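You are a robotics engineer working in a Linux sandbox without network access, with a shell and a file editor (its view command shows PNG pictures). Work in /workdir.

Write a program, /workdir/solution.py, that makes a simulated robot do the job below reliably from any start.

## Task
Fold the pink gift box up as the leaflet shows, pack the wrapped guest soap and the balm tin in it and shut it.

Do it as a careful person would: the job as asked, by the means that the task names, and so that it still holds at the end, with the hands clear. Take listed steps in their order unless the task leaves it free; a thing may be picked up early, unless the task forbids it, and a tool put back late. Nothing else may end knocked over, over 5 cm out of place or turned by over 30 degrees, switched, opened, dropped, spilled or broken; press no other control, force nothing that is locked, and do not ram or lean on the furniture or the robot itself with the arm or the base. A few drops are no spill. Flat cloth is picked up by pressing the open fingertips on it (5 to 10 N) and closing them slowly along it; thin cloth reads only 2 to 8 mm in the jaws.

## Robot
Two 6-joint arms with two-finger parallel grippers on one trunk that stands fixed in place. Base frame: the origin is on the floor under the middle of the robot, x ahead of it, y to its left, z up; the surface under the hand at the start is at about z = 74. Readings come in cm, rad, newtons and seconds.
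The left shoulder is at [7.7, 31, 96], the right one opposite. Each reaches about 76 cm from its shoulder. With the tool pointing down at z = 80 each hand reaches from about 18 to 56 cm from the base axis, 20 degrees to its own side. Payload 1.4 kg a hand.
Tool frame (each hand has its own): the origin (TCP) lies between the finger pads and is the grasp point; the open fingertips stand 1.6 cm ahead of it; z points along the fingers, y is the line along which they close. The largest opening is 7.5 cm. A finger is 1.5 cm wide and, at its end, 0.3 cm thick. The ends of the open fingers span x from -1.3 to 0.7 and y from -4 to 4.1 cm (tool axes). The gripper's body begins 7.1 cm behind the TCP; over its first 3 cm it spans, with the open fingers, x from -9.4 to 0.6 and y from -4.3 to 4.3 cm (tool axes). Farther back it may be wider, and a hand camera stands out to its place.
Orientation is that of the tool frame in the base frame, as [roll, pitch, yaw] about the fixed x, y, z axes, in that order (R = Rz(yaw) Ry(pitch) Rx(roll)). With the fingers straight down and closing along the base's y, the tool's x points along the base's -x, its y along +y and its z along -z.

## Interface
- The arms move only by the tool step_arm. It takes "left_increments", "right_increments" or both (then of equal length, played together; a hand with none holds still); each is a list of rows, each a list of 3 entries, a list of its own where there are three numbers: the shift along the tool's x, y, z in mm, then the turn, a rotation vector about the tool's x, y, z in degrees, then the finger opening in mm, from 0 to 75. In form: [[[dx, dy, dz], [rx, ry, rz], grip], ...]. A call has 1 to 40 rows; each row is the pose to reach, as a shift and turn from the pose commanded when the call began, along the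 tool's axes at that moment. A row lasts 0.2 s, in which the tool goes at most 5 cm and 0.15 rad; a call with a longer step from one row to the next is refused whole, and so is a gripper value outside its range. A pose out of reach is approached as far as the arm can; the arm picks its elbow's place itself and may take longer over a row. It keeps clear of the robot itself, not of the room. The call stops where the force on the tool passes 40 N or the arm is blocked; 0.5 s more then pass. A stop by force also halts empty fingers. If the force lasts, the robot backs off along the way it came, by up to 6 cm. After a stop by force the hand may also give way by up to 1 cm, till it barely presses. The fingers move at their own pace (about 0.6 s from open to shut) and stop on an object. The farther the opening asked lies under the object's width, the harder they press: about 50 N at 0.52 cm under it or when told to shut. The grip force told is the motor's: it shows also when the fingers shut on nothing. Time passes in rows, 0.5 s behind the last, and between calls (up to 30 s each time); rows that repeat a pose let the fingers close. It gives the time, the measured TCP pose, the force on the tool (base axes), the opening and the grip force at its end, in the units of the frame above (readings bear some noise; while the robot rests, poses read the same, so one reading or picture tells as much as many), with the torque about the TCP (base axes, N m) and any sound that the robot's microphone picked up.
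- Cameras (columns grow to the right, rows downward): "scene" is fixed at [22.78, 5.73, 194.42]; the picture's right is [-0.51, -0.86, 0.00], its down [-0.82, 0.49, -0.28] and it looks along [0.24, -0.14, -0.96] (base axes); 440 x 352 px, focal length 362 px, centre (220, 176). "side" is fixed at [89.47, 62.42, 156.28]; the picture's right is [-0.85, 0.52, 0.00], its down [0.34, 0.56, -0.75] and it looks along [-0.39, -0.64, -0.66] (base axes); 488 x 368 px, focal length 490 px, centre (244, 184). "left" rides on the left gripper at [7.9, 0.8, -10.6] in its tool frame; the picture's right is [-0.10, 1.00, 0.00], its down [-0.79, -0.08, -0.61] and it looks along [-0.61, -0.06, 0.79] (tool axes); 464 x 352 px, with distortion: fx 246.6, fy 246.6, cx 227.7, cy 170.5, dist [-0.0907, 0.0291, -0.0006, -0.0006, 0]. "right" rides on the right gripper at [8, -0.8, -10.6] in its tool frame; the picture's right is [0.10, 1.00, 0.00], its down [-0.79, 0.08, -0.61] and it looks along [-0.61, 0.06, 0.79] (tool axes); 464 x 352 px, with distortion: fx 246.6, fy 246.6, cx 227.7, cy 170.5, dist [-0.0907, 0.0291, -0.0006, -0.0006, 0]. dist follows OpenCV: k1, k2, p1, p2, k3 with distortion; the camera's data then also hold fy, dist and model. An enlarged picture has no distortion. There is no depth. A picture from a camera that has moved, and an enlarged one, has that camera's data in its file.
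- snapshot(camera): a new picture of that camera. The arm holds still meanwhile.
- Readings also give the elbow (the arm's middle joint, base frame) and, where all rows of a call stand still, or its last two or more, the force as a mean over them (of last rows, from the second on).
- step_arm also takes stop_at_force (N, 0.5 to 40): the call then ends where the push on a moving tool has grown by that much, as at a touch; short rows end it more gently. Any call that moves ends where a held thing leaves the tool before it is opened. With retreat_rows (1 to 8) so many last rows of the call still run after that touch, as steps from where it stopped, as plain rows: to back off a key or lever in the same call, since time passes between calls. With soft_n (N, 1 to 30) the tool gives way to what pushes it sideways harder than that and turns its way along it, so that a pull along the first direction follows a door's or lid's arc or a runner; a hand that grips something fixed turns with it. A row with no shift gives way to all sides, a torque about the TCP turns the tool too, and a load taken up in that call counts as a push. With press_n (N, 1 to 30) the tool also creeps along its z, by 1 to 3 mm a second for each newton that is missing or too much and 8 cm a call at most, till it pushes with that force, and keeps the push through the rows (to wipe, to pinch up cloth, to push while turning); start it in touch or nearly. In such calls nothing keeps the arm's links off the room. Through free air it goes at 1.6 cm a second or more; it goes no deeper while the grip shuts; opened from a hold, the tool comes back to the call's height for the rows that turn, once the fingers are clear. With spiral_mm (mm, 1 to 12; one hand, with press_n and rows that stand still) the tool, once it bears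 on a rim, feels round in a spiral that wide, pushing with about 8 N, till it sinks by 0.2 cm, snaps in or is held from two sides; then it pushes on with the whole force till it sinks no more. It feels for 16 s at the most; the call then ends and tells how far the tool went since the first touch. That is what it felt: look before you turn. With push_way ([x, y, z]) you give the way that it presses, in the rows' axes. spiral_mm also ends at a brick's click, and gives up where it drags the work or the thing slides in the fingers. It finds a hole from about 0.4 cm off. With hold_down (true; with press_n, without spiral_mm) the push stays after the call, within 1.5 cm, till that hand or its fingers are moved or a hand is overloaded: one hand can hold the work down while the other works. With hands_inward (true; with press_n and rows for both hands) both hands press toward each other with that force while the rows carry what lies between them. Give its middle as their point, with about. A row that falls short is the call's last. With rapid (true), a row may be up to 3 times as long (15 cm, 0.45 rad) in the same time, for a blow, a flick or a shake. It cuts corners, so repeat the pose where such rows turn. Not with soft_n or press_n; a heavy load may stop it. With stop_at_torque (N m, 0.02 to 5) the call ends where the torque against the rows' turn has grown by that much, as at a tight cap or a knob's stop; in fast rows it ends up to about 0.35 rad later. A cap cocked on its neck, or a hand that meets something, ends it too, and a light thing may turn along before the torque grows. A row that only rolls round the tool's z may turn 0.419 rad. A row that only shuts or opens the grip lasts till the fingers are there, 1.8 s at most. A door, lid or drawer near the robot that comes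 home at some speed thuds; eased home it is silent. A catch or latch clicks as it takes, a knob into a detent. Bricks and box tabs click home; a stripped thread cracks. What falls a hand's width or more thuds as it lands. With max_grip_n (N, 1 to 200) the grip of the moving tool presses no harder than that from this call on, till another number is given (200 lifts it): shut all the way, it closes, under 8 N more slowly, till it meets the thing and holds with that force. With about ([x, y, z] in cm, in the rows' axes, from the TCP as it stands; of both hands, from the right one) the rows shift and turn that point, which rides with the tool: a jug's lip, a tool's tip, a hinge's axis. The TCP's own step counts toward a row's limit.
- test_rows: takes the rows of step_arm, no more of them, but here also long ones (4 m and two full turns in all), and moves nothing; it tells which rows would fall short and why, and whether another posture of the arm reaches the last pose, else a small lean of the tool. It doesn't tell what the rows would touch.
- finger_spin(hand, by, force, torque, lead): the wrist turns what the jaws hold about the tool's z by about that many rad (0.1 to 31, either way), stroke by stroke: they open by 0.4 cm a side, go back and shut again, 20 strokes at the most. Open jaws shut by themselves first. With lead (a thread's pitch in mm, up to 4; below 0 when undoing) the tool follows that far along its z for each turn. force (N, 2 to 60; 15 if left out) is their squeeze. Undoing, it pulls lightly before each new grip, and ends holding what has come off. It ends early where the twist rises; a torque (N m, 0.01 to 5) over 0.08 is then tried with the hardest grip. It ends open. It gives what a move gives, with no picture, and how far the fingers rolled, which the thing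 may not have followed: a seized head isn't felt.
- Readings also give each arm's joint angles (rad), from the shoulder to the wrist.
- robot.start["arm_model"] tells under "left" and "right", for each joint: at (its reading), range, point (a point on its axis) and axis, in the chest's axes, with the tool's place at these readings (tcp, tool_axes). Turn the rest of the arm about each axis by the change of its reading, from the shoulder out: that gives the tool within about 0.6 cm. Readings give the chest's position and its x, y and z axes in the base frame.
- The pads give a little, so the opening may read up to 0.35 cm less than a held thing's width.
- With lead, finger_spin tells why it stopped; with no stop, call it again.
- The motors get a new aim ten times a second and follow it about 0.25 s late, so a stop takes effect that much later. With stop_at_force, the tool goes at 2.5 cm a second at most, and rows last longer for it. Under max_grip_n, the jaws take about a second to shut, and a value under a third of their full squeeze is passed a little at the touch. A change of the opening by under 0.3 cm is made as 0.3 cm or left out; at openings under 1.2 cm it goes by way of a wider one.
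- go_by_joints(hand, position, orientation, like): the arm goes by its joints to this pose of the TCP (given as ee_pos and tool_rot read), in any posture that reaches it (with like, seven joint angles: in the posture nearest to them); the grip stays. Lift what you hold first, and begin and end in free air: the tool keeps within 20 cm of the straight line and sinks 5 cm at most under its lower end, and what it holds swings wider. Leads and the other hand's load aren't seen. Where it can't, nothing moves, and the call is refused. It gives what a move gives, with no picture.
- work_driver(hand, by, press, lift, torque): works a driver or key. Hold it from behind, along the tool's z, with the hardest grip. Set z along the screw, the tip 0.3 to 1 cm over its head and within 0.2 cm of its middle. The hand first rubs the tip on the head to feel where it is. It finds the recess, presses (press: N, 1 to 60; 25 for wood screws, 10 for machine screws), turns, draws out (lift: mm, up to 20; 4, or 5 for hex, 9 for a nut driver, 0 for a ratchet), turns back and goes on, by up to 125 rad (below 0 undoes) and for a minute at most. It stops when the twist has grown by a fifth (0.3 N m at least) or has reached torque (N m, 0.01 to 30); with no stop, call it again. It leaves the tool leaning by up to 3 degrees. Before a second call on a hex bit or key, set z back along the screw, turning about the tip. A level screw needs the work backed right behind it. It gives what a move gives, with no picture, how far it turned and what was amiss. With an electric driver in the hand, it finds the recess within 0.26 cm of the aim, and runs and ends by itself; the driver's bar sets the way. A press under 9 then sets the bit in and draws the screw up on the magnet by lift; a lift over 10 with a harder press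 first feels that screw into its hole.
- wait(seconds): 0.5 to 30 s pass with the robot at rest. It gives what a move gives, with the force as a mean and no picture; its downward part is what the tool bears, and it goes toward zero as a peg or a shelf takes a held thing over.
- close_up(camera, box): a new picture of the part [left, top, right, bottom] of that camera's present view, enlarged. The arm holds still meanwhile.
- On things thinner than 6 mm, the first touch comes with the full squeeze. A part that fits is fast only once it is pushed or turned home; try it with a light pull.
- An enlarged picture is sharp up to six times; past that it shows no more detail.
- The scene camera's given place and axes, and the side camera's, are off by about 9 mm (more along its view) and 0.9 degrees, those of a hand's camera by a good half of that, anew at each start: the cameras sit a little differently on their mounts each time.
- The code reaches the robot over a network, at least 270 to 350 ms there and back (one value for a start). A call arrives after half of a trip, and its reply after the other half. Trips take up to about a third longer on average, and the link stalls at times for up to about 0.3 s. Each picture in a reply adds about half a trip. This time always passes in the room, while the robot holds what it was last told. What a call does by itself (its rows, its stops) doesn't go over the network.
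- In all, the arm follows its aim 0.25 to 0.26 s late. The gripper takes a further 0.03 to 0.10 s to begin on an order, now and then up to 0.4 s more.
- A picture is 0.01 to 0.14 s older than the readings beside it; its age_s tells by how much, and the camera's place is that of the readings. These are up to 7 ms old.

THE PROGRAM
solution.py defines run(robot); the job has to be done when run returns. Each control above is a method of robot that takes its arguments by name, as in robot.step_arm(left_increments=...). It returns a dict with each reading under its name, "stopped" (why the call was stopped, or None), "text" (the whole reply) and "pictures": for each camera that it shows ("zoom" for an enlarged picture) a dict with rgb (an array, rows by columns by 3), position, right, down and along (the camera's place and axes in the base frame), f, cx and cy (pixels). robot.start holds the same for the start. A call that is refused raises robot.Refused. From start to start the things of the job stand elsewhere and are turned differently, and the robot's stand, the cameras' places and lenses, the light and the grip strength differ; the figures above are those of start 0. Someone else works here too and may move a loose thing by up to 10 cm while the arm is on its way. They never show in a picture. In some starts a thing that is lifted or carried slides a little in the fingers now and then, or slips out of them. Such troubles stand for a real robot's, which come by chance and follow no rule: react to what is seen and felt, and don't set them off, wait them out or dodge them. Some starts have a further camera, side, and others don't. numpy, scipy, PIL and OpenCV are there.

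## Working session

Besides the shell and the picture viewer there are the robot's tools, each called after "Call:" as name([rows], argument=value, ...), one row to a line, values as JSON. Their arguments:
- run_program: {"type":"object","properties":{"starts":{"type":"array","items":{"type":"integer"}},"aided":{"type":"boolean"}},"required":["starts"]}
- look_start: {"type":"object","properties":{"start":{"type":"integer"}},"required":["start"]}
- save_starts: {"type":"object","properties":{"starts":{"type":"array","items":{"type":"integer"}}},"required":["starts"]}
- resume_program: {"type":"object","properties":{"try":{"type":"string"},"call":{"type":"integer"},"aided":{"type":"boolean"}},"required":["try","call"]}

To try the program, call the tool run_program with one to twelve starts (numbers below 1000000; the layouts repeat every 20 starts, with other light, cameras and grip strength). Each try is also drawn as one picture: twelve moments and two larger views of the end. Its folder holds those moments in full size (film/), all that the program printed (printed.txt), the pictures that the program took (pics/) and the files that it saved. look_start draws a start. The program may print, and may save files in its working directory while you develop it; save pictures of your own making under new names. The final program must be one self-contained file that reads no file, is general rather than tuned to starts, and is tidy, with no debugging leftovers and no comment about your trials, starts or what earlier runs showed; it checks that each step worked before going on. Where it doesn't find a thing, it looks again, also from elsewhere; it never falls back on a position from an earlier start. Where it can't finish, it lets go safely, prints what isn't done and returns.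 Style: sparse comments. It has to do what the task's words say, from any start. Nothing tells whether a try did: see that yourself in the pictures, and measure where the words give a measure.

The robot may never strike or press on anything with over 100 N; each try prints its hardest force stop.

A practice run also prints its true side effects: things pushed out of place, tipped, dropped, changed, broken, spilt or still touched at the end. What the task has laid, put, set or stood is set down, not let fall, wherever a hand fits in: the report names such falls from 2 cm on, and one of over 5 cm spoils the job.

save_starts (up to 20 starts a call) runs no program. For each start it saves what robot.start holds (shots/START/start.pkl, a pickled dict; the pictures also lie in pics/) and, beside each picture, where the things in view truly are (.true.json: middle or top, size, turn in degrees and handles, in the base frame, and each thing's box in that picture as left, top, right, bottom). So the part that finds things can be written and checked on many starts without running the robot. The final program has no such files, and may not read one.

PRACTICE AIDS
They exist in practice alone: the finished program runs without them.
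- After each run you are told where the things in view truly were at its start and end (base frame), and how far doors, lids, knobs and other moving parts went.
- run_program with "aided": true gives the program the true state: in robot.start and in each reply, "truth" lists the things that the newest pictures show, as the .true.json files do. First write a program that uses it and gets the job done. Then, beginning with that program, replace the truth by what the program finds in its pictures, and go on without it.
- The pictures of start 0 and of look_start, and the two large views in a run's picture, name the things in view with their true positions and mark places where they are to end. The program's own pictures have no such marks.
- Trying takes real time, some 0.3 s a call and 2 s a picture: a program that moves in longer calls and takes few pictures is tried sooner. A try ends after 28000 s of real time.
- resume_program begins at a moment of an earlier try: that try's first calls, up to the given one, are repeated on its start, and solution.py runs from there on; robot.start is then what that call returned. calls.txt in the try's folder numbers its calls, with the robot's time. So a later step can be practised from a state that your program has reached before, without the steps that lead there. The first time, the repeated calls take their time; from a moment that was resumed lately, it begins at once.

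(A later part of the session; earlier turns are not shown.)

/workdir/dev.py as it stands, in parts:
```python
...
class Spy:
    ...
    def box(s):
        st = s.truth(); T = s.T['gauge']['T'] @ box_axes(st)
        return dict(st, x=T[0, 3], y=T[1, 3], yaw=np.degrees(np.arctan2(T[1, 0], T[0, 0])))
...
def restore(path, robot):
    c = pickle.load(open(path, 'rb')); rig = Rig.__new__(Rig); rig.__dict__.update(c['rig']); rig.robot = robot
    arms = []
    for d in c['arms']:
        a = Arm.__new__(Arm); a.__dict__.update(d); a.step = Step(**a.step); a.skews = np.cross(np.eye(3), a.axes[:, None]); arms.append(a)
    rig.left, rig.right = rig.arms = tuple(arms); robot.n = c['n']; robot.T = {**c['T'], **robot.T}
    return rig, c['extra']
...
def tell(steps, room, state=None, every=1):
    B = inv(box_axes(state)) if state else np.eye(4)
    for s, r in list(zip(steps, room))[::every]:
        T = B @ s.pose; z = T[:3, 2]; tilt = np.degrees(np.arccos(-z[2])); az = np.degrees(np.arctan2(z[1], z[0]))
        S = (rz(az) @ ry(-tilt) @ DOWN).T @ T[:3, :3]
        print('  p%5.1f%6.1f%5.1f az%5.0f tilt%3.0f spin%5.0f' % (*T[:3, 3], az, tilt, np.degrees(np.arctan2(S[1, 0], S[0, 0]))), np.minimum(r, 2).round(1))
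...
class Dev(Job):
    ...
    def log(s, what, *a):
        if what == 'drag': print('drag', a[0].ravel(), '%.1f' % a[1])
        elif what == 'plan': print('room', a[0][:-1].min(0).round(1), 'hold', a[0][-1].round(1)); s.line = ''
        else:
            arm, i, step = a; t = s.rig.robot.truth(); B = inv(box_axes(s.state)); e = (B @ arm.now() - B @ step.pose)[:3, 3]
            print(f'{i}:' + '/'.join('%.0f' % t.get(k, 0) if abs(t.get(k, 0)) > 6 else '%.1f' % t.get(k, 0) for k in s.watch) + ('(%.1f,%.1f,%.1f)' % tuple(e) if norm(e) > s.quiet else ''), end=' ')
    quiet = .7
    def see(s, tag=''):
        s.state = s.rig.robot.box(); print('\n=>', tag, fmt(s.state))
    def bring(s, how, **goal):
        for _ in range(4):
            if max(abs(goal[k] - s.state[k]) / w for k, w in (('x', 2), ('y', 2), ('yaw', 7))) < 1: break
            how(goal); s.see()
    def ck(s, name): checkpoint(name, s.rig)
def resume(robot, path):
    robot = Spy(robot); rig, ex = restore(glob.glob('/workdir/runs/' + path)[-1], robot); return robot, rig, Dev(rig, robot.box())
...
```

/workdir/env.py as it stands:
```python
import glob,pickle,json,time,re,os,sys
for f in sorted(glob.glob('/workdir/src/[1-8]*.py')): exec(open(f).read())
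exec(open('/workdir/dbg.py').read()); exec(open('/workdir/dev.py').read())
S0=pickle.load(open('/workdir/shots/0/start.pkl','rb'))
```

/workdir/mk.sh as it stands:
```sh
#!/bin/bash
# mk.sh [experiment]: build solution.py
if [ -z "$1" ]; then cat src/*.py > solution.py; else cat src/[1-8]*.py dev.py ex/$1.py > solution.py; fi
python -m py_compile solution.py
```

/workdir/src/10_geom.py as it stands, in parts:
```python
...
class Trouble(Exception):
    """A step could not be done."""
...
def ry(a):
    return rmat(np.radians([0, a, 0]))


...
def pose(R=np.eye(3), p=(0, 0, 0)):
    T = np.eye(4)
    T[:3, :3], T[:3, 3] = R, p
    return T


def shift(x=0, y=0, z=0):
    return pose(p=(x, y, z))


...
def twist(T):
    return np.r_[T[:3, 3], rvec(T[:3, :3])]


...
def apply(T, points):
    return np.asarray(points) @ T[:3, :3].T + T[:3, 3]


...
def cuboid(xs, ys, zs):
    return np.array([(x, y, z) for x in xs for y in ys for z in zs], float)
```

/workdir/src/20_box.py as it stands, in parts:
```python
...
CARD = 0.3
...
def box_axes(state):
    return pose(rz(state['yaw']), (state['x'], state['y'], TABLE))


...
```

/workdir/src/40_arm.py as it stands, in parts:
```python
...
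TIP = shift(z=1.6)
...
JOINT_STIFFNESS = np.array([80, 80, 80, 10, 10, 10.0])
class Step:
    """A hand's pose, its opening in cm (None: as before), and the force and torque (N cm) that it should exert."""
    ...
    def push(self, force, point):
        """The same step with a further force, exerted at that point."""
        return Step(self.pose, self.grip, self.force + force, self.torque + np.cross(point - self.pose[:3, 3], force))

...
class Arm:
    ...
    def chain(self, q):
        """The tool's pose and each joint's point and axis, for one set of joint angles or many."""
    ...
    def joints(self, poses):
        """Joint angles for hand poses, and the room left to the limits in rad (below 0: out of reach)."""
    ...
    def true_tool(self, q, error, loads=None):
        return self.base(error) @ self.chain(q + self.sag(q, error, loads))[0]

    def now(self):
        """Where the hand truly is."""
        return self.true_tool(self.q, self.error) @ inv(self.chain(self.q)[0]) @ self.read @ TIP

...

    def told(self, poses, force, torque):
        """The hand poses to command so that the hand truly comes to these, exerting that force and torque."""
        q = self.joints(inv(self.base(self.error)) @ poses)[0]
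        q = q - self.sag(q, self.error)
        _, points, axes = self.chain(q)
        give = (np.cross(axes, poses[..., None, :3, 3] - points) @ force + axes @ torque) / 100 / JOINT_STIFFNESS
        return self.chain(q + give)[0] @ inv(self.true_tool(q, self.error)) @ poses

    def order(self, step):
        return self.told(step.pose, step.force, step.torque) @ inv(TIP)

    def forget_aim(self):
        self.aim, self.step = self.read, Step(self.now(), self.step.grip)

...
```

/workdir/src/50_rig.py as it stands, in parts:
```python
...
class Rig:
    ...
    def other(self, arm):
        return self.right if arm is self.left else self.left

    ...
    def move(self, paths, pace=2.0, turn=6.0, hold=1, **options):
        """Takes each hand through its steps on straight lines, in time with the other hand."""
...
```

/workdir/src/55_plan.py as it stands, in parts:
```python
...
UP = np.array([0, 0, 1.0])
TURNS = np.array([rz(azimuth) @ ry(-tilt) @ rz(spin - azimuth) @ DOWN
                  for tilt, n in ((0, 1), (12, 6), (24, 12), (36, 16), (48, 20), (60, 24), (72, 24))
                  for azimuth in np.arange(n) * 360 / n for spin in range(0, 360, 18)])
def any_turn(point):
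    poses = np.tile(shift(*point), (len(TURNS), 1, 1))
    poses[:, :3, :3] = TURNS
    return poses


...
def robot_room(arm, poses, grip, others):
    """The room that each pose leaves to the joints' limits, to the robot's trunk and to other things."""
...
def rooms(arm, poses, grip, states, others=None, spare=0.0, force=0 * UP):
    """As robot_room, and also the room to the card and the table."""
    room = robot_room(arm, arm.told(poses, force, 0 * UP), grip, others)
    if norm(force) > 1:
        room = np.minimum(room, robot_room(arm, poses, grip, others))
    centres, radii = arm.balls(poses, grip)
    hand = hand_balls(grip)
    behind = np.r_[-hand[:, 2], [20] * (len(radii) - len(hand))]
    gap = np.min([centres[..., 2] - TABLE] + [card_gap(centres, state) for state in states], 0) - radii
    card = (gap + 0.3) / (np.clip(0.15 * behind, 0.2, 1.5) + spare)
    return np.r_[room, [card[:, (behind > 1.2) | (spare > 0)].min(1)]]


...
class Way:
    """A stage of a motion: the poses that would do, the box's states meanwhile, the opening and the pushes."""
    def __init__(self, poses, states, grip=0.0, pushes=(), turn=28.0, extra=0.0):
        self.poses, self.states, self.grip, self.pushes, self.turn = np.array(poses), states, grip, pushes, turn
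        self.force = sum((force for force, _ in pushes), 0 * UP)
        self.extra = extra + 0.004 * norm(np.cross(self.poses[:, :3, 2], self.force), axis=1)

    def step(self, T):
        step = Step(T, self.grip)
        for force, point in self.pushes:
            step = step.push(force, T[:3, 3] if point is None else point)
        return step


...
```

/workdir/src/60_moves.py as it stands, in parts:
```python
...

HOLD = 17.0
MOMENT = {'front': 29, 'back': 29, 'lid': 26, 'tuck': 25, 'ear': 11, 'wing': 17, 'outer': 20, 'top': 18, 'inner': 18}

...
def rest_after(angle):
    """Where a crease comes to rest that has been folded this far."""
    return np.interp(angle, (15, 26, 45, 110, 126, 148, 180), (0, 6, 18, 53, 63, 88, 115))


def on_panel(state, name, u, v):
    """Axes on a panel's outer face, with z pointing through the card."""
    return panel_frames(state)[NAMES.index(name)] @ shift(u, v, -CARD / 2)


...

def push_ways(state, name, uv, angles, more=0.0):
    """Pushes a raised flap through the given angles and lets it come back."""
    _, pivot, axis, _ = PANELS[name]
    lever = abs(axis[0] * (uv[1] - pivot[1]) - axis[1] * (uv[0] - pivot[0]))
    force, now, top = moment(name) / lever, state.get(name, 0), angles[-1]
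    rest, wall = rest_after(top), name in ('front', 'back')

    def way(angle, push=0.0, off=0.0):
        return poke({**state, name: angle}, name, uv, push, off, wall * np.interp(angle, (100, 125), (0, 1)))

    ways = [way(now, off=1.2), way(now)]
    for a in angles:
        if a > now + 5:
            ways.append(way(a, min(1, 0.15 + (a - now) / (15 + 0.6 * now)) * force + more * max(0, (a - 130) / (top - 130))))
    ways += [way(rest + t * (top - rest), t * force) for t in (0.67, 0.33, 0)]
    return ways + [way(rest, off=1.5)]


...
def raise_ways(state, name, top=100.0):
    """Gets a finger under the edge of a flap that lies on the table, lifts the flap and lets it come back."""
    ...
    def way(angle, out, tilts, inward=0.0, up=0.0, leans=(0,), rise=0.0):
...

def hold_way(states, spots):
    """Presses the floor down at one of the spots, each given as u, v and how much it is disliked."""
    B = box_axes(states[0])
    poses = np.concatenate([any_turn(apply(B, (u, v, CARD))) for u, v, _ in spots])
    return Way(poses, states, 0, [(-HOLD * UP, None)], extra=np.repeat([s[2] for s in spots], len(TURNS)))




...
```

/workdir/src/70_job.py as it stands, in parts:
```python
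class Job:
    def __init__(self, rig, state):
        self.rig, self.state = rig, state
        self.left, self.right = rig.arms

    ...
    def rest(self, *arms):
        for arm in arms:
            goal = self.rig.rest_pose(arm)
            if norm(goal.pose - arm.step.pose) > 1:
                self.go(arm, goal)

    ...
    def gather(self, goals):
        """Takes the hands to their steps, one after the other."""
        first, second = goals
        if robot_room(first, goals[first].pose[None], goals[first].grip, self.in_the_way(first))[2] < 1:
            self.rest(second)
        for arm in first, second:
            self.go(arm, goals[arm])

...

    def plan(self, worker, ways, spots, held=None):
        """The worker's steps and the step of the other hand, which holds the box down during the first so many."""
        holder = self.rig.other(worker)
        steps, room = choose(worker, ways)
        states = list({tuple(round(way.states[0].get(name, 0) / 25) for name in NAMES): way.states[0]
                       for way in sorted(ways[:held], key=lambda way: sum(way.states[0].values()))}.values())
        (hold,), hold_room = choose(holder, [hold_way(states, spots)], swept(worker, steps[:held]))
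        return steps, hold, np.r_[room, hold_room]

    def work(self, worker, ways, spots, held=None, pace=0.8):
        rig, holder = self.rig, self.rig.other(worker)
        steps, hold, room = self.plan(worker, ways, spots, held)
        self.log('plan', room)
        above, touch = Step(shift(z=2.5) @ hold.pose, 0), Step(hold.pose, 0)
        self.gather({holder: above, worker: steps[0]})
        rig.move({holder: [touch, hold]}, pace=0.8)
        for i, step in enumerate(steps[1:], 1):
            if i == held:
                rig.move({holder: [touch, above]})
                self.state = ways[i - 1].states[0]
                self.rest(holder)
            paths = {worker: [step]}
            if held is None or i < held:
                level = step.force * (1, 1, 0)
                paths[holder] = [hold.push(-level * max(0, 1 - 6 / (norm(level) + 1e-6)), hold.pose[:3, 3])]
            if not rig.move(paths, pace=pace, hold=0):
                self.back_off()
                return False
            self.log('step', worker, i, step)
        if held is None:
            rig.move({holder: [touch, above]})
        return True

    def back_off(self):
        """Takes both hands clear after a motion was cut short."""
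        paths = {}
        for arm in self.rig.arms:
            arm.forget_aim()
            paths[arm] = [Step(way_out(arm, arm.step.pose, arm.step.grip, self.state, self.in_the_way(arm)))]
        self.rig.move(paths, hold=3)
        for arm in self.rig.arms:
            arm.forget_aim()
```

Call:
resume_program(try="045_start4", call=261, aided=true)

```text
start 4: the program ran to its end; ended at 770 s after 50 calls; force stops 0; side effects: none; picture: runs/046_start4/film.png
truly, at the start (base frame, cm): pink gift box middle [32.2, -17.3, 74.1], turned -93.0 degrees; wrapped guest soap middle [43.8, 26.1, 75.4], turned -95.0 degrees; pink gift box inside top [32.6, -17.4, 74.3], turned -93.0 degrees; balm tin middle [43.0, 16.8, 75.3], turned -95.0 degrees; pink gift box back wall middle [41.2, -17.8, 74.1], turned to -0.0 degrees (shut 90.0, open 0.0); pink gift box left inner wall middle [33.1, 2.3, 74.1], turned to 0.0 degrees (shut 90.0, open 0.0); pink gift box left wall top middle [32.9, -1.4, 74.1], turned to 0.0 degrees (shut 90.0, open 0.0); pink gift box left back ear middle [41.6, -6.8, 74.1], turned to 0.0 degrees (shut 90.0, open 0.0); pink gift box left outer wall middle [32.7, -5.1, 74.1], turned to -0.0 degrees (shut 90.0, open 0.0); pink gift box front wall middle [23.1, -16.9, 74.1], turned to -0.0 degrees (shut 90.0, open 0.0); pink gift box right back ear middle [40.5, -28.8, 74.1], turned to 0.0 degrees (shut 90.0, open 0.0); pink gift box right outer wall middle [31.6, -29.6, 74.1], turned to -0.0 degrees (shut 90.0, open 0.0); pink gift box lid middle [50.1, -18.2, 74.1], turned to -0.0 degrees (shut 90.0, open 0.0); pink gift box left front ear middle [23.8, -5.9, 74.1], turned to -0.0 degrees (shut 90.0, open 0.0);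 pink gift box left lid wing middle [50.6, -8.0, 74.1], turned to 0.0 degrees (shut 90.0, open 0.0); bamboo tray middle [43.4, 22.0, 74.6], turned -95.0 degrees
truly, at the end (base frame, cm): pink gift box middle [38.5, -20.8, 74.1], turned -91.0 degrees; wrapped guest soap middle [43.8, 26.1, 75.4], turned -95.0 degrees; pink gift box inside top [38.9, -20.9, 74.3], turned -91.0 degrees; balm tin middle [43.0, 16.8, 75.3], turned -95.0 degrees; pink gift box right inner wall middle [38.3, -40.5, 74.2], turned to -0.1 degrees (shut 90.0, open 0.0); pink gift box right wall top middle [38.3, -36.8, 74.2], turned to 0.1 degrees (shut 90.0, open 0.0); pink gift box right front ear middle [33.6, -29.6, 78.2], turned to 83.1 degrees (shut 90.0, open 0.0); pink gift box right outer wall middle [38.4, -33.1, 74.2], turned to 0.0 degrees (shut 90.0, open 0.0); pink gift box right lid wing middle [50.4, -31.2, 84.7], turned to 0.0 degrees (shut 90.0, open 0.0); pink gift box right back ear middle [43.8, -30.2, 78.2], turned to 70.6 degrees (shut 90.0, open 0.0); pink gift box front wall middle [31.4, -20.8, 77.2], turned to 64.2 degrees (shut 90.0, open 0.0); pink gift box lid middle [50.5, -21.0, 84.7], turned to 2.9 degrees (shut 90.0, open 0.0); bamboo tray middle [43.4, 22.0, 74.6], turned -95.0 degrees; pink gift box back wall middle [46.0, -20.9, 77.0], turned to 57.7 degrees (shut 90.0, open 0.0); pink gift box tuck flap middle [54.6, -21.0, 92.1], turned to -0.1 degrees (shut 90.0, open 0.0); pink gift box left front ear middle [33.8, -12.0, 78.2], turned to 81.9 degrees (shut 90.0, open 0.0)
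truly, parts that move: pink gift box back wall turns from 90 (shut) to 0 (open) degrees: -0 at the start, -0 to 76.8 on the way, 57.7 at the end; pink gift box left inner wall turns from 90 (shut) to 0 (open) degrees: 0 at the start, 0 to 54.9 on the way, 28.5 at the end; pink gift box left wall top turns from 90 (shut) to 0 (open) degrees: 0 at the start, -0.1 to 59 on the way, 40.6 at the end; pink gift box left back ear turns from 90 (shut) to 0 (open) degrees: 0 at the start, -0.8 to 138.6 on the way, 73.6 at the end; pink gift box left outer wall turns from 90 (shut) to 0 (open) degrees: -0 at the start, -0 to 108.1 on the way, 60.6 at the end; pink gift box front wall turns from 90 (shut) to 0 (open) degrees: -0 at the start, -0 to 87.7 on the way, 64.2 at the end; pink gift box right back ear turns from 90 (shut) to 0 (open) degrees: 0 at the start, -1.1 to 138.6 on the way, 70.6 at the end; pink gift box right outer wall turns from 90 (shut) to 0 (open) degrees: -0 at the start, -0 to -0 on the way, 0 at the end
room [2.  3.8 2.  0.6] hold [3.9 3.  1.6 1.7]
1:0.0/-0.1/0.1 2:0.0/-0.1/0.1 3:0.0/-0.1/0.1 4:0.0/-0.1/0.1 5:0.3/-0.1/0.1 6:0.6/-0.1/0.1 7:0.6/-0.1/0.1 8:0.6/-0.1/0.1 9:0.6/-0.1/0.1 10:0.6/-0.1/0.1 11:0.6/-0.1/0.1 12:0.6/-0.1/0.1 13:0.6/-0.1/0.0 14:0.9/-0.1/0.0 15:1.8/0.4/0.3 16:2.7/1.3/1.0 17:6/4.7/4.2 18:17/9/8 19:37/8/8 20:58/8/7 21:79/7/6 22:96/10/9 23:74/3.7/3.4 24:46/1.3/1.4 25:46/1.3/1.4 
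=>  x=39.2 y=-20.1 back=59 innerL=1 topL=1 back earL=71 outerL=46 front=65 back earR=71 lid=3 front earL=82 front earR=83
## checkpoint s1 call 291 t=723
room [0.4 1.8 2.  0.4] hold [3.9 3.1 1.3 1.4]
1:46/1.3/1.4/59/65 2:68/1.5/1.4/59/65 3:90/4.1/3.3/59/65 4:100/12/9/60/65 5:101/45/12/59/64 6:103/59/15/60/63 7:104/56/28/60/62(0.0,-0.3,1.4) 8:104/55/30/61/61(0.0,-1.1,2.5) 9:104/45/46/60/61(0.3,-1.5,3.0) 10:103/39/55/60/60(0.4,-1.7,3.8) 11:108/55/29/59/60(0.6,-2.4,4.1) 12:107/53/27/57/59(0.7,-3.4,4.5) 13:80/41/38/56/64 
=>  x=39.2 y=-20.2 yaw=-0.8 back=56 innerL=38 topL=41 back earL=84 outerL=81 front=64 back earR=71 lid=3 front earL=85 front earR=83
## checkpoint s2 call 308 t=760
```

```bash
cd /workdir
cat > ex/e23.py <<'EOF'
def run(robot):
    robot,rig,job=resume(robot,'040_start4/ck_b1.pkl'); L,R=rig.arms; job.quiet=1.0
    job.watch=('back',)
    w=push_ways(job.state,'back',(11.6,0),(60,80,100,115,130,140,148),12)
    job.work(R,w[:-4],[(u,v,0) for u in (-3,-3.8) for v in (-5,-2,2)],len(w)-6); job.ck('b148')
    rot=R.step.pose[:3,:3]
    for F in (20,24,28,32,35):
        st=robot.box(); a=st['back']+2; T=on_panel(dict(st,back=a),'back',11.7,0); p=apply(T,(0,0,-.25)); d=T[:3,2]-UP; d/=norm(d)
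        ok=rig.move({R:[Step(pose(rot,p),0,F*d)]},hold=3); st=robot.box()
        print('\n',F,'%.1f ear %.1f'%(st['back'],st['back earL']),(inv(on_panel(st,'back',5.65,0))@R.now())[:3,3],R.force,rot[:,2],end='')
        if not ok: break
    job.state=robot.box(); a=job.state['back']
    for t in (1,.75,.5,.25,0):
        T=on_panel(dict(job.state,back=a-60*(1-t)),'back',11.4,0); d=T[:3,2]-UP*t; d/=norm(d)
        rig.move({R:[Step(pose(rot@ry(0),apply(T,(0,0,-.3))),0,4*t*d)]})
    rig.move({R:[Step(pose(rot,apply(T,(0,0,-3))),0)]}); job.see()
EOF
./mk.sh e23
```

```text
(no output)
```

Call:
resume_program(try="040_start4", call=88, aided=true)

```text
start 4: the program ran to its end; ended at 282 s after 24 calls; force stops 0; side effects: none; picture: runs/047_start4/film.png
truly, at the start (base frame, cm): pink gift box middle [32.2, -17.3, 74.1], turned -93.0 degrees; wrapped guest soap middle [43.8, 26.1, 75.4], turned -95.0 degrees; pink gift box inside top [32.6, -17.4, 74.3], turned -93.0 degrees; balm tin middle [43.0, 16.8, 75.3], turned -95.0 degrees; pink gift box back wall middle [41.2, -17.8, 74.1], turned to -0.0 degrees (shut 90.0, open 0.0); pink gift box left inner wall middle [33.1, 2.3, 74.1], turned to 0.0 degrees (shut 90.0, open 0.0); pink gift box left wall top middle [32.9, -1.4, 74.1], turned to 0.0 degrees (shut 90.0, open 0.0); pink gift box left back ear middle [41.6, -6.8, 74.1], turned to 0.0 degrees (shut 90.0, open 0.0); pink gift box left outer wall middle [32.7, -5.1, 74.1], turned to -0.0 degrees (shut 90.0, open 0.0); pink gift box front wall middle [23.1, -16.9, 74.1], turned to -0.0 degrees (shut 90.0, open 0.0); pink gift box right back ear middle [40.5, -28.8, 74.1], turned to 0.0 degrees (shut 90.0, open 0.0);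 pink gift box right outer wall middle [31.6, -29.6, 74.1], turned to -0.0 degrees (shut 90.0, open 0.0); pink gift box lid middle [50.1, -18.2, 74.1], turned to -0.0 degrees (shut 90.0, open 0.0); pink gift box left front ear middle [23.8, -5.9, 74.1], turned to -0.0 degrees (shut 90.0, open 0.0); pink gift box left lid wing middle [50.6, -8.0, 74.1], turned to 0.0 degrees (shut 90.0, open 0.0); bamboo tray middle [43.4, 22.0, 74.6], turned -95.0 degrees
truly, at the end (base frame, cm): pink gift box middle [40.8, -6.2, 74.1], turned 168.0 degrees; wrapped guest soap middle [43.8, 26.1, 75.4], turned -95.0 degrees; pink gift box inside top [40.7, -6.6, 74.3], turned 168.0 degrees; balm tin middle [43.0, 16.8, 75.3], turned -95.0 degrees; pink gift box back wall middle [39.6, -11.6, 77.6], turned to 92.5 degrees (shut 90.0, open 0.0); pink gift box lid middle [39.8, -10.9, 86.4], turned to 3.9 degrees (shut 90.0, open 0.0); pink gift box right back ear middle [28.9, -10.5, 77.5], turned to -26.4 degrees (shut 90.0, open 0.0); pink gift box left back ear middle [49.9, -14.9, 77.5], turned to -26.4 degrees (shut 90.0, open 0.0); pink gift box right lid wing middle [29.8, -8.7, 86.4], turned to 0.1 degrees (shut 90.0, open 0.0); pink gift box left lid wing middle [49.8, -13.0, 86.4], turned to 0.2 degrees (shut 90.0, open 0.0); pink gift box tuck flap middle [40.0, -10.0, 94.9], turned to -0.4 degrees (shut 90.0, open 0.0); pink gift box right outer wall middle [28.8, -3.7, 74.2], turned to 0.2 degrees (shut 90.0, open 0.0); pink gift box left outer wall middle [52.8, -8.8, 74.2], turned to 0.1 degrees (shut 90.0, open 0.0); pink gift box right wall top middle [25.1, -2.9, 74.2], turned to -0.2 degrees (shut 90.0, open 0.0); pink gift box left wall top middle [56.4, -9.6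, 74.2], turned to -0.1 degrees (shut 90.0, open 0.0); pink gift box front wall middle [42.7, 2.6, 74.2], turned to 0.4 degrees (shut 90.0, open 0.0)
truly, parts that move: pink gift box back wall turns from 90 (shut) to 0 (open) degrees: -0 at the start, -0 to 152.7 on the way, 92.5 at the end; pink gift box left inner wall turns from 90 (shut) to 0 (open) degrees: 0 at the start, 0 to 0 on the way, 0 at the end; pink gift box left wall top turns from 90 (shut) to 0 (open) degrees: 0 at the start, -0.2 to 0 on the way, -0.1 at the end; pink gift box left back ear turns from 90 (shut) to 0 (open) degrees: 0 at the start, -42.5 to 0.1 on the way, -26.4 at the end; pink gift box left outer wall turns from 90 (shut) to 0 (open) degrees: -0 at the start, -0 to 0.7 on the way, 0.1 at the end; pink gift box front wall turns from 90 (shut) to 0 (open) degrees: -0 at the start, -0 to 0.4 on the way, 0.4 at the end; pink gift box right back ear turns from 90 (shut) to 0 (open) degrees: 0 at the start, -42.5 to 0.1 on the way, -26.4 at the end; pink gift box right outer wall turns from 90 (shut) to 0 (open) degrees: -0 at the start, -0 to 0.7 on the way, 0.2 at the end
room [1.2 2.1 2.  1.1] hold [3.1 3.  2.  1.4]
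1:44 2:66 3:86(-0.8,-0.3,0.7) 4:102 5:115(0.0,-0.1,-1.0) 6:131(0.2,-0.1,-1.0) 7:139(0.4,-0.1,-1.0) 8:141(0.2,-0.1,-1.3) ## checkpoint b148 call 101 t=263

 20 142.5 ear -13.0 [ 3.48 -0.17  0.33] [-0.1 -2.6 11.5] [ 0.22  0.84 -0.5 ]
 24 144.8 ear -18.0 [ 3.43 -0.2   0.37] [-2.2 -4.6 18.3] [ 0.22  0.84 -0.5 ]
 28 147.5 ear -24.7 [ 3.38 -0.19  0.44] [-2.8 -4.9 22.7] [ 0.22  0.84 -0.5 ]
 32 149.8 ear -31.6 [ 3.36 -0.24  0.48] [-2.7 -6.6 27.2] [ 0.22  0.84 -0.5 ]
 35 152.7 ear -42.5 [ 3.12 -0.51  0.75] [-2.2 -5.9 27.5] [ 0.22  0.84 -0.5 ]
=>  x=41.2 y=-5.7 yaw=-101.4 back=92 back earL=-26 back earR=-26 lid=4 front earR=1
```

```bash
cd /workdir
python - <<'EOF'
s=open('src/55_plan.py').read()
s=s.replace("extra + 0.004 * norm","extra + 0.01 * norm")
open('src/55_plan.py','w').write(s)
s=open('src/60_moves.py').read()
s=s.replace("np.interp(angle, (15, 26, 45, 110, 126, 148, 180), (0, 6, 18, 53, 63, 88, 115))","np.interp(angle, (15, 26, 45, 110, 126, 142, 153, 180), (0, 6, 18, 53, 63, 79, 92, 120))")
s=s.replace("def push_ways(state, name, uv, angles, more=0.0):","def push_ways(state, name, uv, angles):")
s=s.replace('''            ways.append(way(a, min(1, 0.15 + (a - now) / (15 + 0.6 * now)) * force + more * max(0, (a - 130) / (top - 130))))
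''','''            ears = wall * np.interp(a, (130, 141, 150, 160), (0, 30, 78, 95)) / lever
            ways.append(way(a, min(1, 0.15 + (a - now) / (15 + 0.6 * now)) * force + ears))
''')
open('src/60_moves.py','w').write(s)
s=open('src/70_job.py').read()
a=s.index("    def work(self")
b=s.index("    def back_off")
s=s[:a]+'''    def begin(self, worker, ways, spots, held=None):
        """Plans a piece of work, brings both hands to it and holds the box down; returns the worker's steps."""
        holder = self.rig.other(worker)
        steps, hold, room = self.plan(worker, ways, spots, held)
        self.log('plan', room)
        self.gather({holder: Step(shift(z=2.5) @ hold.pose, 0), worker: steps[0]})
        self.rig.move({holder: [Step(hold.pose), hold]}, pace=0.8)
        self.holds = {holder: hold}
        return steps[1:]

    def follow(self, worker, steps, pace=0.8):
        for i, step in enumerate(steps):
            level = step.force * (1, 1, 0)
            brace = -level * max(0, 1 - 4 / (norm(level) + 1e-6))
            paths = {holder: [hold.push(brace, hold.pose[:3, 3])] for holder, hold in self.holds.items()}
            if not self.rig.move({worker: [step], **paths}, pace=pace, hold=0):
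                self.back_off()
                raise Trouble('a move was cut short')
            self.log('step', worker, i, step)

    def let_go(self):
        for holder, hold in self.holds.items():
            self.rig.move({holder: [Step(hold.pose), Step(shift(z=2.5) @ hold.pose)]})
        self.holds = {}

    def work(self, worker, ways, spots, pace=0.8):
        self.follow(worker, self.begin(worker, ways, spots), pace)
        self.let_go()

    def crease_wall(self, worker, name, spots, top=160):
        """Presses a raised wall nearly flat, so that it stays upright."""
        k = 1 if name == 'back' else -1
        ways = push_ways(self.state, name, (11.5 * k, 0 if k > 0 else 3), (60, 80, 100, 115, 130, 141, 150, top))
        steps = self.begin(worker, ways, spots, len(ways) - 6)
        self.follow(worker, steps[:-6])
        self.let_go()
        self.state = ways[-7].states[0]
        self.rest(self.rig.other(worker))
        last = steps[-5]
        for step in [steps[-6]] + [Step(last.pose, 0, n * last.force, n * last.torque) for n in (0.9, 1, 1.1, 1.2, 1.3)]:
            self.follow(worker, [step])
            u, _, z = apply(inv(box_axes(self.state)), worker.now()[:3, 3])
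            self.log('angle', np.degrees(np.arctan2(z - 0.6, k * u - 5.65)), np.hypot(z - 0.6, k * u - 5.65))
            if np.degrees(np.arctan2(z - 0.6, k * u - 5.65)) > top - 2:
                break
        self.follow(worker, steps[-4:])

'''+s[b:]
s=s.replace("        self.rig, self.state = rig, state\n","        self.rig, self.state, self.holds = rig, state, {}\n")
s=s.replace("        paths = {}\n        for arm in self.rig.arms:\n            arm.forget_aim()","        paths, self.holds = {}, {}\n        for arm in self.rig.arms:\n            arm.forget_aim()")
open('src/70_job.py','w').write(s)
s=open('dev.py').read()
s=s.replace("        elif what == 'plan':","        elif what == 'angle': print('[%.0f r%.1f]' % a, end=' ')\n        elif what == 'plan':")
s=s.replace("print(f'{i}:' + '/'","print('/'")
open('dev.py','w').write(s)
EOF
cat > ex/e24.py <<'EOF'
def run(robot):
    robot,rig,job=resume(robot,'040_start4/ck_b1.pkl'); L,R=rig.arms; job.quiet=1.0
    job.watch=('back',)
    job.crease_wall(R,'back',[(u,v,0) for u in (-3.3,-4.2) for v in (-5,-2,2)]); job.see(); job.ck('b2')
    job.bring(job.drag,x=41,y=-13,yaw=-62); job.ck('A2')
    job.watch=('front',)
    job.work(L,raise_ways(job.state,'front'),[(u,-2,0) for u in (-2,0,2.5)]); job.see(); job.ck('f1')
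    if job.state['front']<30: return
    job.crease_wall(L,'front',[(u,-3,0) for u in (1,2.5)]); job.see(); job.ck('f2')
EOF
./mk.sh e24
```

```text
(no output)
```

Call:
resume_program(try="040_start4", call=88, aided=true)

```text
start 4: the program crashed; ended at 258 s after 11 calls; force stops 0; side effects: gift box lid is still touched; picture: runs/048_start4/film.png
truly, at the start (base frame, cm): pink gift box middle [32.2, -17.3, 74.1], turned -93.0 degrees; wrapped guest soap middle [43.8, 26.1, 75.4], turned -95.0 degrees; pink gift box inside top [32.6, -17.4, 74.3], turned -93.0 degrees; balm tin middle [43.0, 16.8, 75.3], turned -95.0 degrees; pink gift box back wall middle [41.2, -17.8, 74.1], turned to -0.0 degrees (shut 90.0, open 0.0); pink gift box left inner wall middle [33.1, 2.3, 74.1], turned to 0.0 degrees (shut 90.0, open 0.0); pink gift box left wall top middle [32.9, -1.4, 74.1], turned to 0.0 degrees (shut 90.0, open 0.0); pink gift box left back ear middle [41.6, -6.8, 74.1], turned to 0.0 degrees (shut 90.0, open 0.0); pink gift box left outer wall middle [32.7, -5.1, 74.1], turned to -0.0 degrees (shut 90.0, open 0.0); pink gift box front wall middle [23.1, -16.9, 74.1], turned to -0.0 degrees (shut 90.0, open 0.0); pink gift box right back ear middle [40.5, -28.8, 74.1], turned to 0.0 degrees (shut 90.0, open 0.0); pink gift box right outer wall middle [31.6, -29.6, 74.1], turned to -0.0 degrees (shut 90.0, open 0.0); pink gift box lid middle [50.1, -18.2, 74.1], turned to -0.0 degrees (shut 90.0, open 0.0); pink gift box left front ear middle [23.8, -5.9, 74.1], turned to -0.0 degrees (shut 90.0, open 0.0); pink gift box left lid wing middle [50.6, -8.0, 74.1], turned to 0.0 degrees (shut 90.0, open 0.0); bamboo tray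 middle [43.4, 22.0, 74.6], turned -95.0 degrees
truly, at the end (base frame, cm): pink gift box middle [38.5, -11.7, 74.2], turned 172.0 degrees; wrapped guest soap middle [43.8, 26.1, 75.4], turned -95.0 degrees; pink gift box inside top [38.5, -12.1, 74.3], turned 172.0 degrees; balm tin middle [43.0, 16.8, 75.3], turned -95.0 degrees; pink gift box lid middle [37.7, -17.6, 86.4], turned to 3.5 degrees (shut 90.0, open 0.0); pink gift box tuck flap middle [37.7, -17.5, 95.0], turned to 1.0 degrees (shut 90.0, open 0.0); pink gift box right lid wing middle [27.6, -16.2, 86.4], turned to 0.1 degrees (shut 90.0, open 0.0); pink gift box back wall middle [37.7, -17.4, 77.6], turned to 86.9 degrees (shut 90.0, open 0.0); pink gift box left lid wing middle [47.8, -19.0, 86.4], turned to 0.2 degrees (shut 90.0, open 0.0); pink gift box right back ear middle [26.8, -16.0, 77.4], turned to -1.2 degrees (shut 90.0, open 0.0); pink gift box right outer wall middle [26.4, -10.0, 74.2], turned to 0.3 degrees (shut 90.0, open 0.0); pink gift box front wall middle [39.7, -2.7, 74.2], turned to 1.2 degrees (shut 90.0, open 0.0); pink gift box right front ear middle [28.8, -1.3, 74.3], turned to 1.2 degrees (shut 90.0, open 0.0); pink gift box right wall top middle [22.7, -9.5, 74.2], turned to -0.9 degrees (shut 90.0, open 0.0); pink gift box left back ear middle [48.6, -19.0, 77.4], turned to -1.1 degrees (shut 90.0, open 0.0); pink gift box right inner wall middle [19.0, -9.0, 74.1], turned to -1.0 degrees (shut 90.0, open 0.0)
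truly, parts that move: pink gift box back wall turns from 90 (shut) to 0 (open) degrees: -0 at the start, -0 to 134.6 on the way, 86.9 at the end; pink gift box left inner wall turns from 90 (shut) to 0 (open) degrees: 0 at the start, 0 to 0 on the way, 0 at the end; pink gift box left wall top turns from 90 (shut) to 0 (open) degrees: 0 at the start, -0.1 to 0 on the way, -0.1 at the end; pink gift box left back ear turns from 90 (shut) to 0 (open) degrees: 0 at the start, -1.9 to 0 on the way, -1.1 at the end; pink gift box left outer wall turns from 90 (shut) to 0 (open) degrees: -0 at the start, -0 to 0.8 on the way, 0.8 at the end; pink gift box front wall turns from 90 (shut) to 0 (open) degrees: -0 at the start, -0 to 1.2 on the way, 1.2 at the end; pink gift box right back ear turns from 90 (shut) to 0 (open) degrees: 0 at the start, -1.9 to 0 on the way, -1.2 at the end; pink gift box right outer wall turns from 90 (shut) to 0 (open) degrees: -0 at the start, -0.1 to 0.3 on the way, 0.3 at the end
room [1.2 2.1 2.  1. ] hold [2.8 1.7 2.  1.3]
44 67 87(-0.8,-0.3,0.6) 103 117 131  [98]>> stopped in row 3 (left hand): the arm was blocked (hand on something outside)
Traceback (most recent call last):
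  File "solution.py", line 1320, in run
    job.crease_wall(R,'back',[(u,v,0) for u in (-3.3,-4.2) for v in (-5,-2,2)]); job.see(); job.ck('b2')
    ~~~~~~~~~~~~~~~^^^^^^^^^^^^^^^^^^^^^^^^^^^^^^^^^^^^^^^^^^^^^^^^^^^^^^^^^^^^
  File "solution.py", line 1211, in crease_wall
    self.follow(worker, steps[:-6])
    ~~~~~~~~~~~^^^^^^^^^^^^^^^^^^^^
  File "solution.py", line 1194, in follow
    raise Trouble('a move was cut short')
<run_path>.Trouble: a move was cut short
```

```bash
cd /workdir && cat > t21.py <<'EOF'
exec(open('env.py').read())
class Rb: pass
rb=Rb(); rb.T={}; rb.n=0
rig,_=restore('runs/040_start4/ck_b1.pkl',rb); L,R=rig.arms
st=dict(x=38.8,y=-15.5,yaw=-99.8,back=44,lid=4); job=Job(rig,st)
ways=push_ways(st,'back',(11.5,0),(60,80,100,115,130,141,150,160))
steps,hold,room=job.plan(R,ways,[(u,v,0) for u in (-3.3,-4.2) for v in (-5,-2,2)],len(ways)-6)
tell([hold],room[-1:],st)
def off(a,s):
    T=a.order(s); T0=a.order(Step(s.pose)); w=twist(inv(T0)@T); return '%.1f cm %.0f deg'%(norm(w[:3]),np.degrees(norm(w[3:]))), np.degrees(a.joints(T@TIP)[0]-a.joints(T0@TIP)[0]).round(0)
for s in steps[4:10]:
    level=s.force*(1,1,0); brace=-level*max(0,1-4/(norm(level)+1e-6))
    print(s.force,off(R,s),off(L,hold.push(brace,hold.pose[:3,3])))
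tell(steps[4:10],room[4:10],st)
EOF
python t21.py; grep -h "blocked" runs/*/printed.txt | cut -c1-150 | tail -5
```

```text
  p -4.2  -5.0  0.3 az   25 tilt 60 spin  -75 [2.  1.7 2.  1.3]
[ 0.83  4.81 -0.86] ('0.9 cm 2 deg', array([ 1.,  0.,  0.,  0., -2.,  0.])) ('12.5 cm 23 deg', array([ 0.,  6.,  3., 15.,  6., -3.]))
[ 0.61  3.53 -4.04] ('0.9 cm 1 deg', array([ 1.,  1.,  0., -0.,  1., -0.])) ('12.8 cm 24 deg', array([-0.,  6.,  3., 16.,  7., -3.]))
[ 0.39  2.28 -4.96] ('0.9 cm 1 deg', array([ 0.,  1.,  0., -2.,  1.,  0.])) ('12.8 cm 24 deg', array([-0.,  6.,  3., 16.,  7., -3.]))
[  0.61   3.52 -10.09] ('2.0 cm 3 deg', array([ 1.,  2.,  1., -3.,  2., -0.])) ('12.8 cm 24 deg', array([-0.,  6.,  3., 16.,  7., -3.]))
[  0.83   4.83 -18.29] ('3.9 cm 6 deg', array([ 1.,  4.,  2., -5.,  6., -0.])) ('12.5 cm 23 deg', array([ 0.,  6.,  3., 15.,  6., -3.]))
[  0.64   3.68 -21.2 ] ('5.1 cm 9 deg', array([ 1.,  5.,  2., -5.,  9., -1.])) ('12.8 cm 24 deg', array([-0.,  6.,  3., 16.,  7., -3.]))
  p  5.1   0.0  6.0 az  175 tilt 60 spin   93 [1.8 2.  2.  2. ]
  p  3.6   0.0  5.6 az  172 tilt 48 spin   90 [2. 2. 2. 2.]
  p  2.2   0.0  4.9 az -170 tilt 24 spin  108 [2. 2. 2. 2.]
  p  1.4   0.0  4.2 az -170 tilt 24 spin  108 [2. 2. 2. 2.]
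  p  0.8   0.0  3.5 az -170 tilt 24 spin  108 [2. 2. 2. 2.]
  p  0.3  -0.0  2.6 az -170 tilt 24 spin  108 [2. 2. 2. 2.]
   [165] >> stopped in row 8 (left hand): the arm was blocked (hand on something outside); the commanded pose is now the measured one
   [166] >> stopped in row 7 (left hand): the arm was blocked (hand on something outside); the commanded pose is now the measured one
   [197] >> stopped in row 2 (left hand): the arm was blocked (hand on something outside); the commanded pose is now the measured one
 [100]>> stopped in row 12 (left hand): the arm was blocked (hand on something outside)
44 67 87(-0.8,-0.3,0.6) 103 117 131  [98]>> stopped in row 3 (left hand): the arm was blocked (hand on something outside)
```

```bash
cd /workdir && python - <<'EOF'
s=open('src/40_arm.py').read()
s=s.replace('''        _, points, axes = self.chain(q)
        give = (np.cross(axes, poses[..., None, :3, 3] - points) @ force + axes @ torque) / 100 / JOINT_STIFFNESS
        return self.chain(q + give)[0] @ inv(self.true_tool(q, self.error)) @ poses
''','''        return self.chain(q + self.give(q, force, torque))[0] @ inv(self.true_tool(q, self.error)) @ poses
''')
s=s.replace('''    def told(self''','''    def give(self, q, force, torque):
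        """How far the joints yield under a load at the fingertips."""
        T, points, axes = self.chain(q)
        return (np.cross(axes, (T @ TIP)[..., None, :3, 3] - points) @ force + axes @ torque) / 100 / JOINT_STIFFNESS

    def told(self''')
open('src/40_arm.py','w').write(s)
s=open('src/55_plan.py').read()
s=s.replace('''        room = np.minimum(room, robot_room(arm, poses, grip, others))
''','''        room = np.minimum(room, robot_room(arm, poses, grip, others))
        room[0] = np.minimum(room[0], (0.26 - abs(arm.give(arm.joints(poses)[0], force, 0 * UP)).max(1)) / 0.07)
''')
open('src/55_plan.py','w').write(s)
s=open('src/60_moves.py').read()
s=s.replace('''def hold_way(states, spots):
    """Presses the floor down at one of the spots, each given as u, v and how much it is disliked."""
    B = box_axes(states[0])
    poses = np.concatenate([any_turn(apply(B, (u, v, CARD))) for u, v, _ in spots])
    return Way(poses, states, 0, [(-HOLD * UP, None)], extra=np.repeat([s[2] for s in spots], len(TURNS)))
''','''def hold_way(states, spots, force):
    """Presses the box down at one of the spots."""
    poses = np.concatenate([any_turn(apply(box_axes(states[0]), spot)) for spot in spots])
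    return Way(poses, states, 0, [(-force * UP, None)])


def floor_spots(us, vs):
    return cuboid(us, vs, (CARD,))
''')
s=s.replace("HOLD = 17.0\n","")
open('src/60_moves.py','w').write(s)
s=open('src/70_job.py').read()
s=s.replace("def plan(self, worker, ways, spots, held=None):","def plan(self, worker, ways, spots, held=None, force=17.0):")
s=s.replace("hold_way(states, spots)]","hold_way(states, spots, force)]")
s=s.replace("def begin(self, worker, ways, spots, held=None):","def begin(self, worker, ways, spots, held=None, force=17.0):")
s=s.replace("self.plan(worker, ways, spots, held)","self.plan(worker, ways, spots, held, force)")
s=s.replace("self.begin(worker, ways, spots, len(ways) - 6)","self.begin(worker, ways, spots, len(ways) - 6, 13)")
open('src/70_job.py','w').write(s)
EOF
cat > ex/e24.py <<'EOF'
def run(robot):
    robot,rig,job=resume(robot,'040_start4/ck_b1.pkl'); L,R=rig.arms; job.quiet=1.0
    job.watch=('back',)
    job.crease_wall(R,'back',floor_spots((-3.2,-3.9),(-4,-1,2))); job.see(); job.ck('b2')
    job.bring(job.drag,x=41,y=-13,yaw=-62); job.ck('A2')
    job.watch=('front',)
    job.work(L,raise_ways(job.state,'front'),floor_spots((-2,0,2.5),(-2,))); job.see(); job.ck('f1')
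    if job.state['front']<30: return
    job.crease_wall(L,'front',floor_spots((1,2.5),(-3,))); job.see(); job.ck('f2')
EOF
./mk.sh e24; sed -i 's/\[(u,v,0) for u in (-3.3,-4.2) for v in (-5,-2,2)\],len(ways)-6/floor_spots((-3.2,-3.9),(-4,-1,2)),len(ways)-6,13/' t21.py; python t21.py | head -4
```

```text
  p -3.9  -4.0  0.3 az   10 tilt 60 spin  -90 [1.6 2.  2.  1.1]
[ 0.83  4.81 -0.86] ('0.9 cm 2 deg', array([ 1.,  0.,  0.,  0., -2.,  0.])) ('8.1 cm 15 deg', array([ 0.,  4.,  2.,  8.,  8., -3.]))
[ 0.61  3.53 -4.04] ('0.9 cm 1 deg', array([ 1.,  1.,  0., -0.,  1., -0.])) ('8.3 cm 15 deg', array([ 0.,  4.,  2.,  8.,  8., -3.]))
[ 0.39  2.28 -4.96] ('0.9 cm 1 deg', array([ 0.,  1.,  0., -2.,  1.,  0.])) ('8.3 cm 15 deg', array([ 0.,  4.,  2.,  8.,  8., -3.]))
```

Call:
resume_program(try="040_start4", call=88, aided=true)

```text
start 4: the program ran to its end; ended at 412 s after 78 calls; force stops 0; side effects: none; picture: runs/049_start4/film.png
truly, at the start (base frame, cm): pink gift box middle [32.2, -17.3, 74.1], turned -93.0 degrees; wrapped guest soap middle [43.8, 26.1, 75.4], turned -95.0 degrees; pink gift box inside top [32.6, -17.4, 74.3], turned -93.0 degrees; balm tin middle [43.0, 16.8, 75.3], turned -95.0 degrees; pink gift box back wall middle [41.2, -17.8, 74.1], turned to -0.0 degrees (shut 90.0, open 0.0); pink gift box left inner wall middle [33.1, 2.3, 74.1], turned to 0.0 degrees (shut 90.0, open 0.0); pink gift box left wall top middle [32.9, -1.4, 74.1], turned to 0.0 degrees (shut 90.0, open 0.0); pink gift box left back ear middle [41.6, -6.8, 74.1], turned to 0.0 degrees (shut 90.0, open 0.0); pink gift box left outer wall middle [32.7, -5.1, 74.1], turned to -0.0 degrees (shut 90.0, open 0.0); pink gift box front wall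 middle [23.1, -16.9, 74.1], turned to -0.0 degrees (shut 90.0, open 0.0); pink gift box right back ear middle [40.5, -28.8, 74.1], turned to 0.0 degrees (shut 90.0, open 0.0); pink gift box right outer wall middle [31.6, -29.6, 74.1], turned to -0.0 degrees (shut 90.0, open 0.0); pink gift box lid middle [50.1, -18.2, 74.1], turned to -0.0 degrees (shut 90.0, open 0.0); pink gift box left front ear middle [23.8, -5.9, 74.1], turned to -0.0 degrees (shut 90.0, open 0.0); pink gift box left lid wing middle [50.6, -8.0, 74.1], turned to 0.0 degrees (shut 90.0, open 0.0); bamboo tray middle [43.4, 22.0, 74.6], turned -95.0 degrees
truly, at the end (base frame, cm): pink gift box middle [40.7, -14.4, 74.1], turned -159.0 degrees; wrapped guest soap middle [43.8, 26.1, 75.4], turned -95.0 degrees; pink gift box inside top [40.9, -14.8, 74.3], turned -159.0 degrees; balm tin middle [43.0, 16.8, 75.3], turned -95.0 degrees; pink gift box front wall middle [37.8, -7.1, 76.7], turned to 48.6 degrees (shut 90.0, open 0.0); pink gift box left front ear middle [48.1, -3.1, 76.6], turned to 0.1 degrees (shut 90.0, open 0.0); pink gift box left outer wall middle [52.1, -9.9, 74.2], turned to 0.0 degrees (shut 90.0, open 0.0); pink gift box back wall middle [43.0, -20.1, 77.5], turned to 81.3 degrees (shut 90.0, open 0.0); pink gift box right front ear middle [27.6, -11.2, 76.6], turned to 0.2 degrees (shut 90.0, open 0.0); pink gift box lid middle [43.3, -21.1, 86.3], turned to 3.3 degrees (shut 90.0, open 0.0); pink gift box left wall top middle [55.6, -8.5, 74.2], turned to -0.1 degrees (shut 90.0, open 0.0); pink gift box left back ear middle [53.4, -17.1, 77.2], turned to -24.7 degrees (shut 90.0, open 0.0); pink gift box left lid wing middle [52.9, -17.4, 86.3], turned to 0.2 degrees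 (shut 90.0, open 0.0); pink gift box right outer wall middle [29.3, -18.9, 74.2], turned to 0.2 degrees (shut 90.0, open 0.0); pink gift box left inner wall middle [59.0, -7.2, 74.2], turned to 0.1 degrees (shut 90.0, open 0.0); pink gift box right lid wing middle [33.8, -24.8, 86.3], turned to 0.1 degrees (shut 90.0, open 0.0)
truly, parts that move: pink gift box back wall turns from 90 (shut) to 0 (open) degrees: -0 at the start, -0 to 153.3 on the way, 81.3 at the end; pink gift box left inner wall turns from 90 (shut) to 0 (open) degrees: 0 at the start, 0 to 0.1 on the way, 0.1 at the end; pink gift box left wall top turns from 90 (shut) to 0 (open) degrees: 0 at the start, -0.1 to 0 on the way, -0.1 at the end; pink gift box left back ear turns from 90 (shut) to 0 (open) degrees: 0 at the start, -43.5 to 0 on the way, -24.7 at the end; pink gift box left outer wall turns from 90 (shut) to 0 (open) degrees: -0 at the start, -0 to 0.1 on the way, 0 at the end; pink gift box front wall turns from 90 (shut) to 0 (open) degrees: -0 at the start, -0 to 93.5 on the way, 48.6 at the end; pink gift box right back ear turns from 90 (shut) to 0 (open) degrees: 0 at the start, -43.5 to 0 on the way, -24.7 at the end; pink gift box right outer wall turns from 90 (shut) to 0 (open) degrees: -0 at the start, -0 to 0.4 on the way, 0.2 at the end
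room [1.2 2.1 2.  1. ] hold [1.6 2.4 2.  1.1]
44 66 87(-0.8,-0.2,0.6) 103 117 130 139 144 [150 r4.9] 147(1.0,-0.2,0.2) [153 r4.9] 150 [156 r4.9] 151 [157 r4.9] 153 [160 r4.9] 142 115 92 92 
=>  x=39.2 y=-14.8 yaw=-99.7 back=92 back earL=-25 back earR=-25 lid=4 tuck=1
## checkpoint b2 call 109 t=276
drag [ -9 -11   0  12] -0.6
drag [ -9  11   0 -12] 0.4
drag [ -9 -11   0  19] -0.2
drag [ -9   0   0 -12] -0.3

=>  x=40.8 y=-14.1 yaw=-74.1 back=84 back earL=-25 back earR=-25 lid=3 tuck=1
drag [ -9  11   0 -12] 1.4

=>  x=41.0 y=-13.7 yaw=-66.9 back=83 back earL=-25 back earR=-25 lid=3 tuck=1
## checkpoint A2 call 115 t=311
room [1.4 2.9 2.  1. ] hold [1.3 0.8 0.5 0.4]
0.1 0.1 0.1 0.1 0.6 1.2 1.2 1.2 1.2 1.2 1.2 1.2 1.1 1.6 2.2 5.9 15 20 40 44(-0.5,0.3,-1.0) 69 94 70 46 46 
=>  x=41.1 y=-13.8 yaw=-67.4 back=83 back earL=-25 front=46 back earR=-25 lid=3 tuck=1
## checkpoint f1 call 144 t=366
room [1.7 3.3 2.  1.8] hold [1.6 1.3 0.7 0.1]
47 67 92(1.6,0.3,0.7) 49(2.7,0.5,1.4) 49(1.0,0.4,-0.7) 49(-0.2,0.1,-1.7) 49(-1.5,-0.0,-3.8) 49(-2.2,-0.1,-3.5) [-167 r2.7] 49(-2.7,-0.2,-2.6) [-166 r2.7] 49(-2.7,-0.2,-2.6) [-165 r2.7] 49(-2.7,-0.2,-2.7) [-165 r2.7] 49(-2.8,-0.2,-2.7) [-163 r2.7] 49(-2.8,-0.2,-2.8) [-162 r2.7] 49(-0.8,0.4,-2.2) 49(0.2,0.2,-1.1) 49 49 
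=>  x=41.2 y=-13.9 yaw=-67.9 back=81 back earL=-25 front=49 back earR=-25 lid=3 tuck=1
## checkpoint f2 call 166 t=412
```

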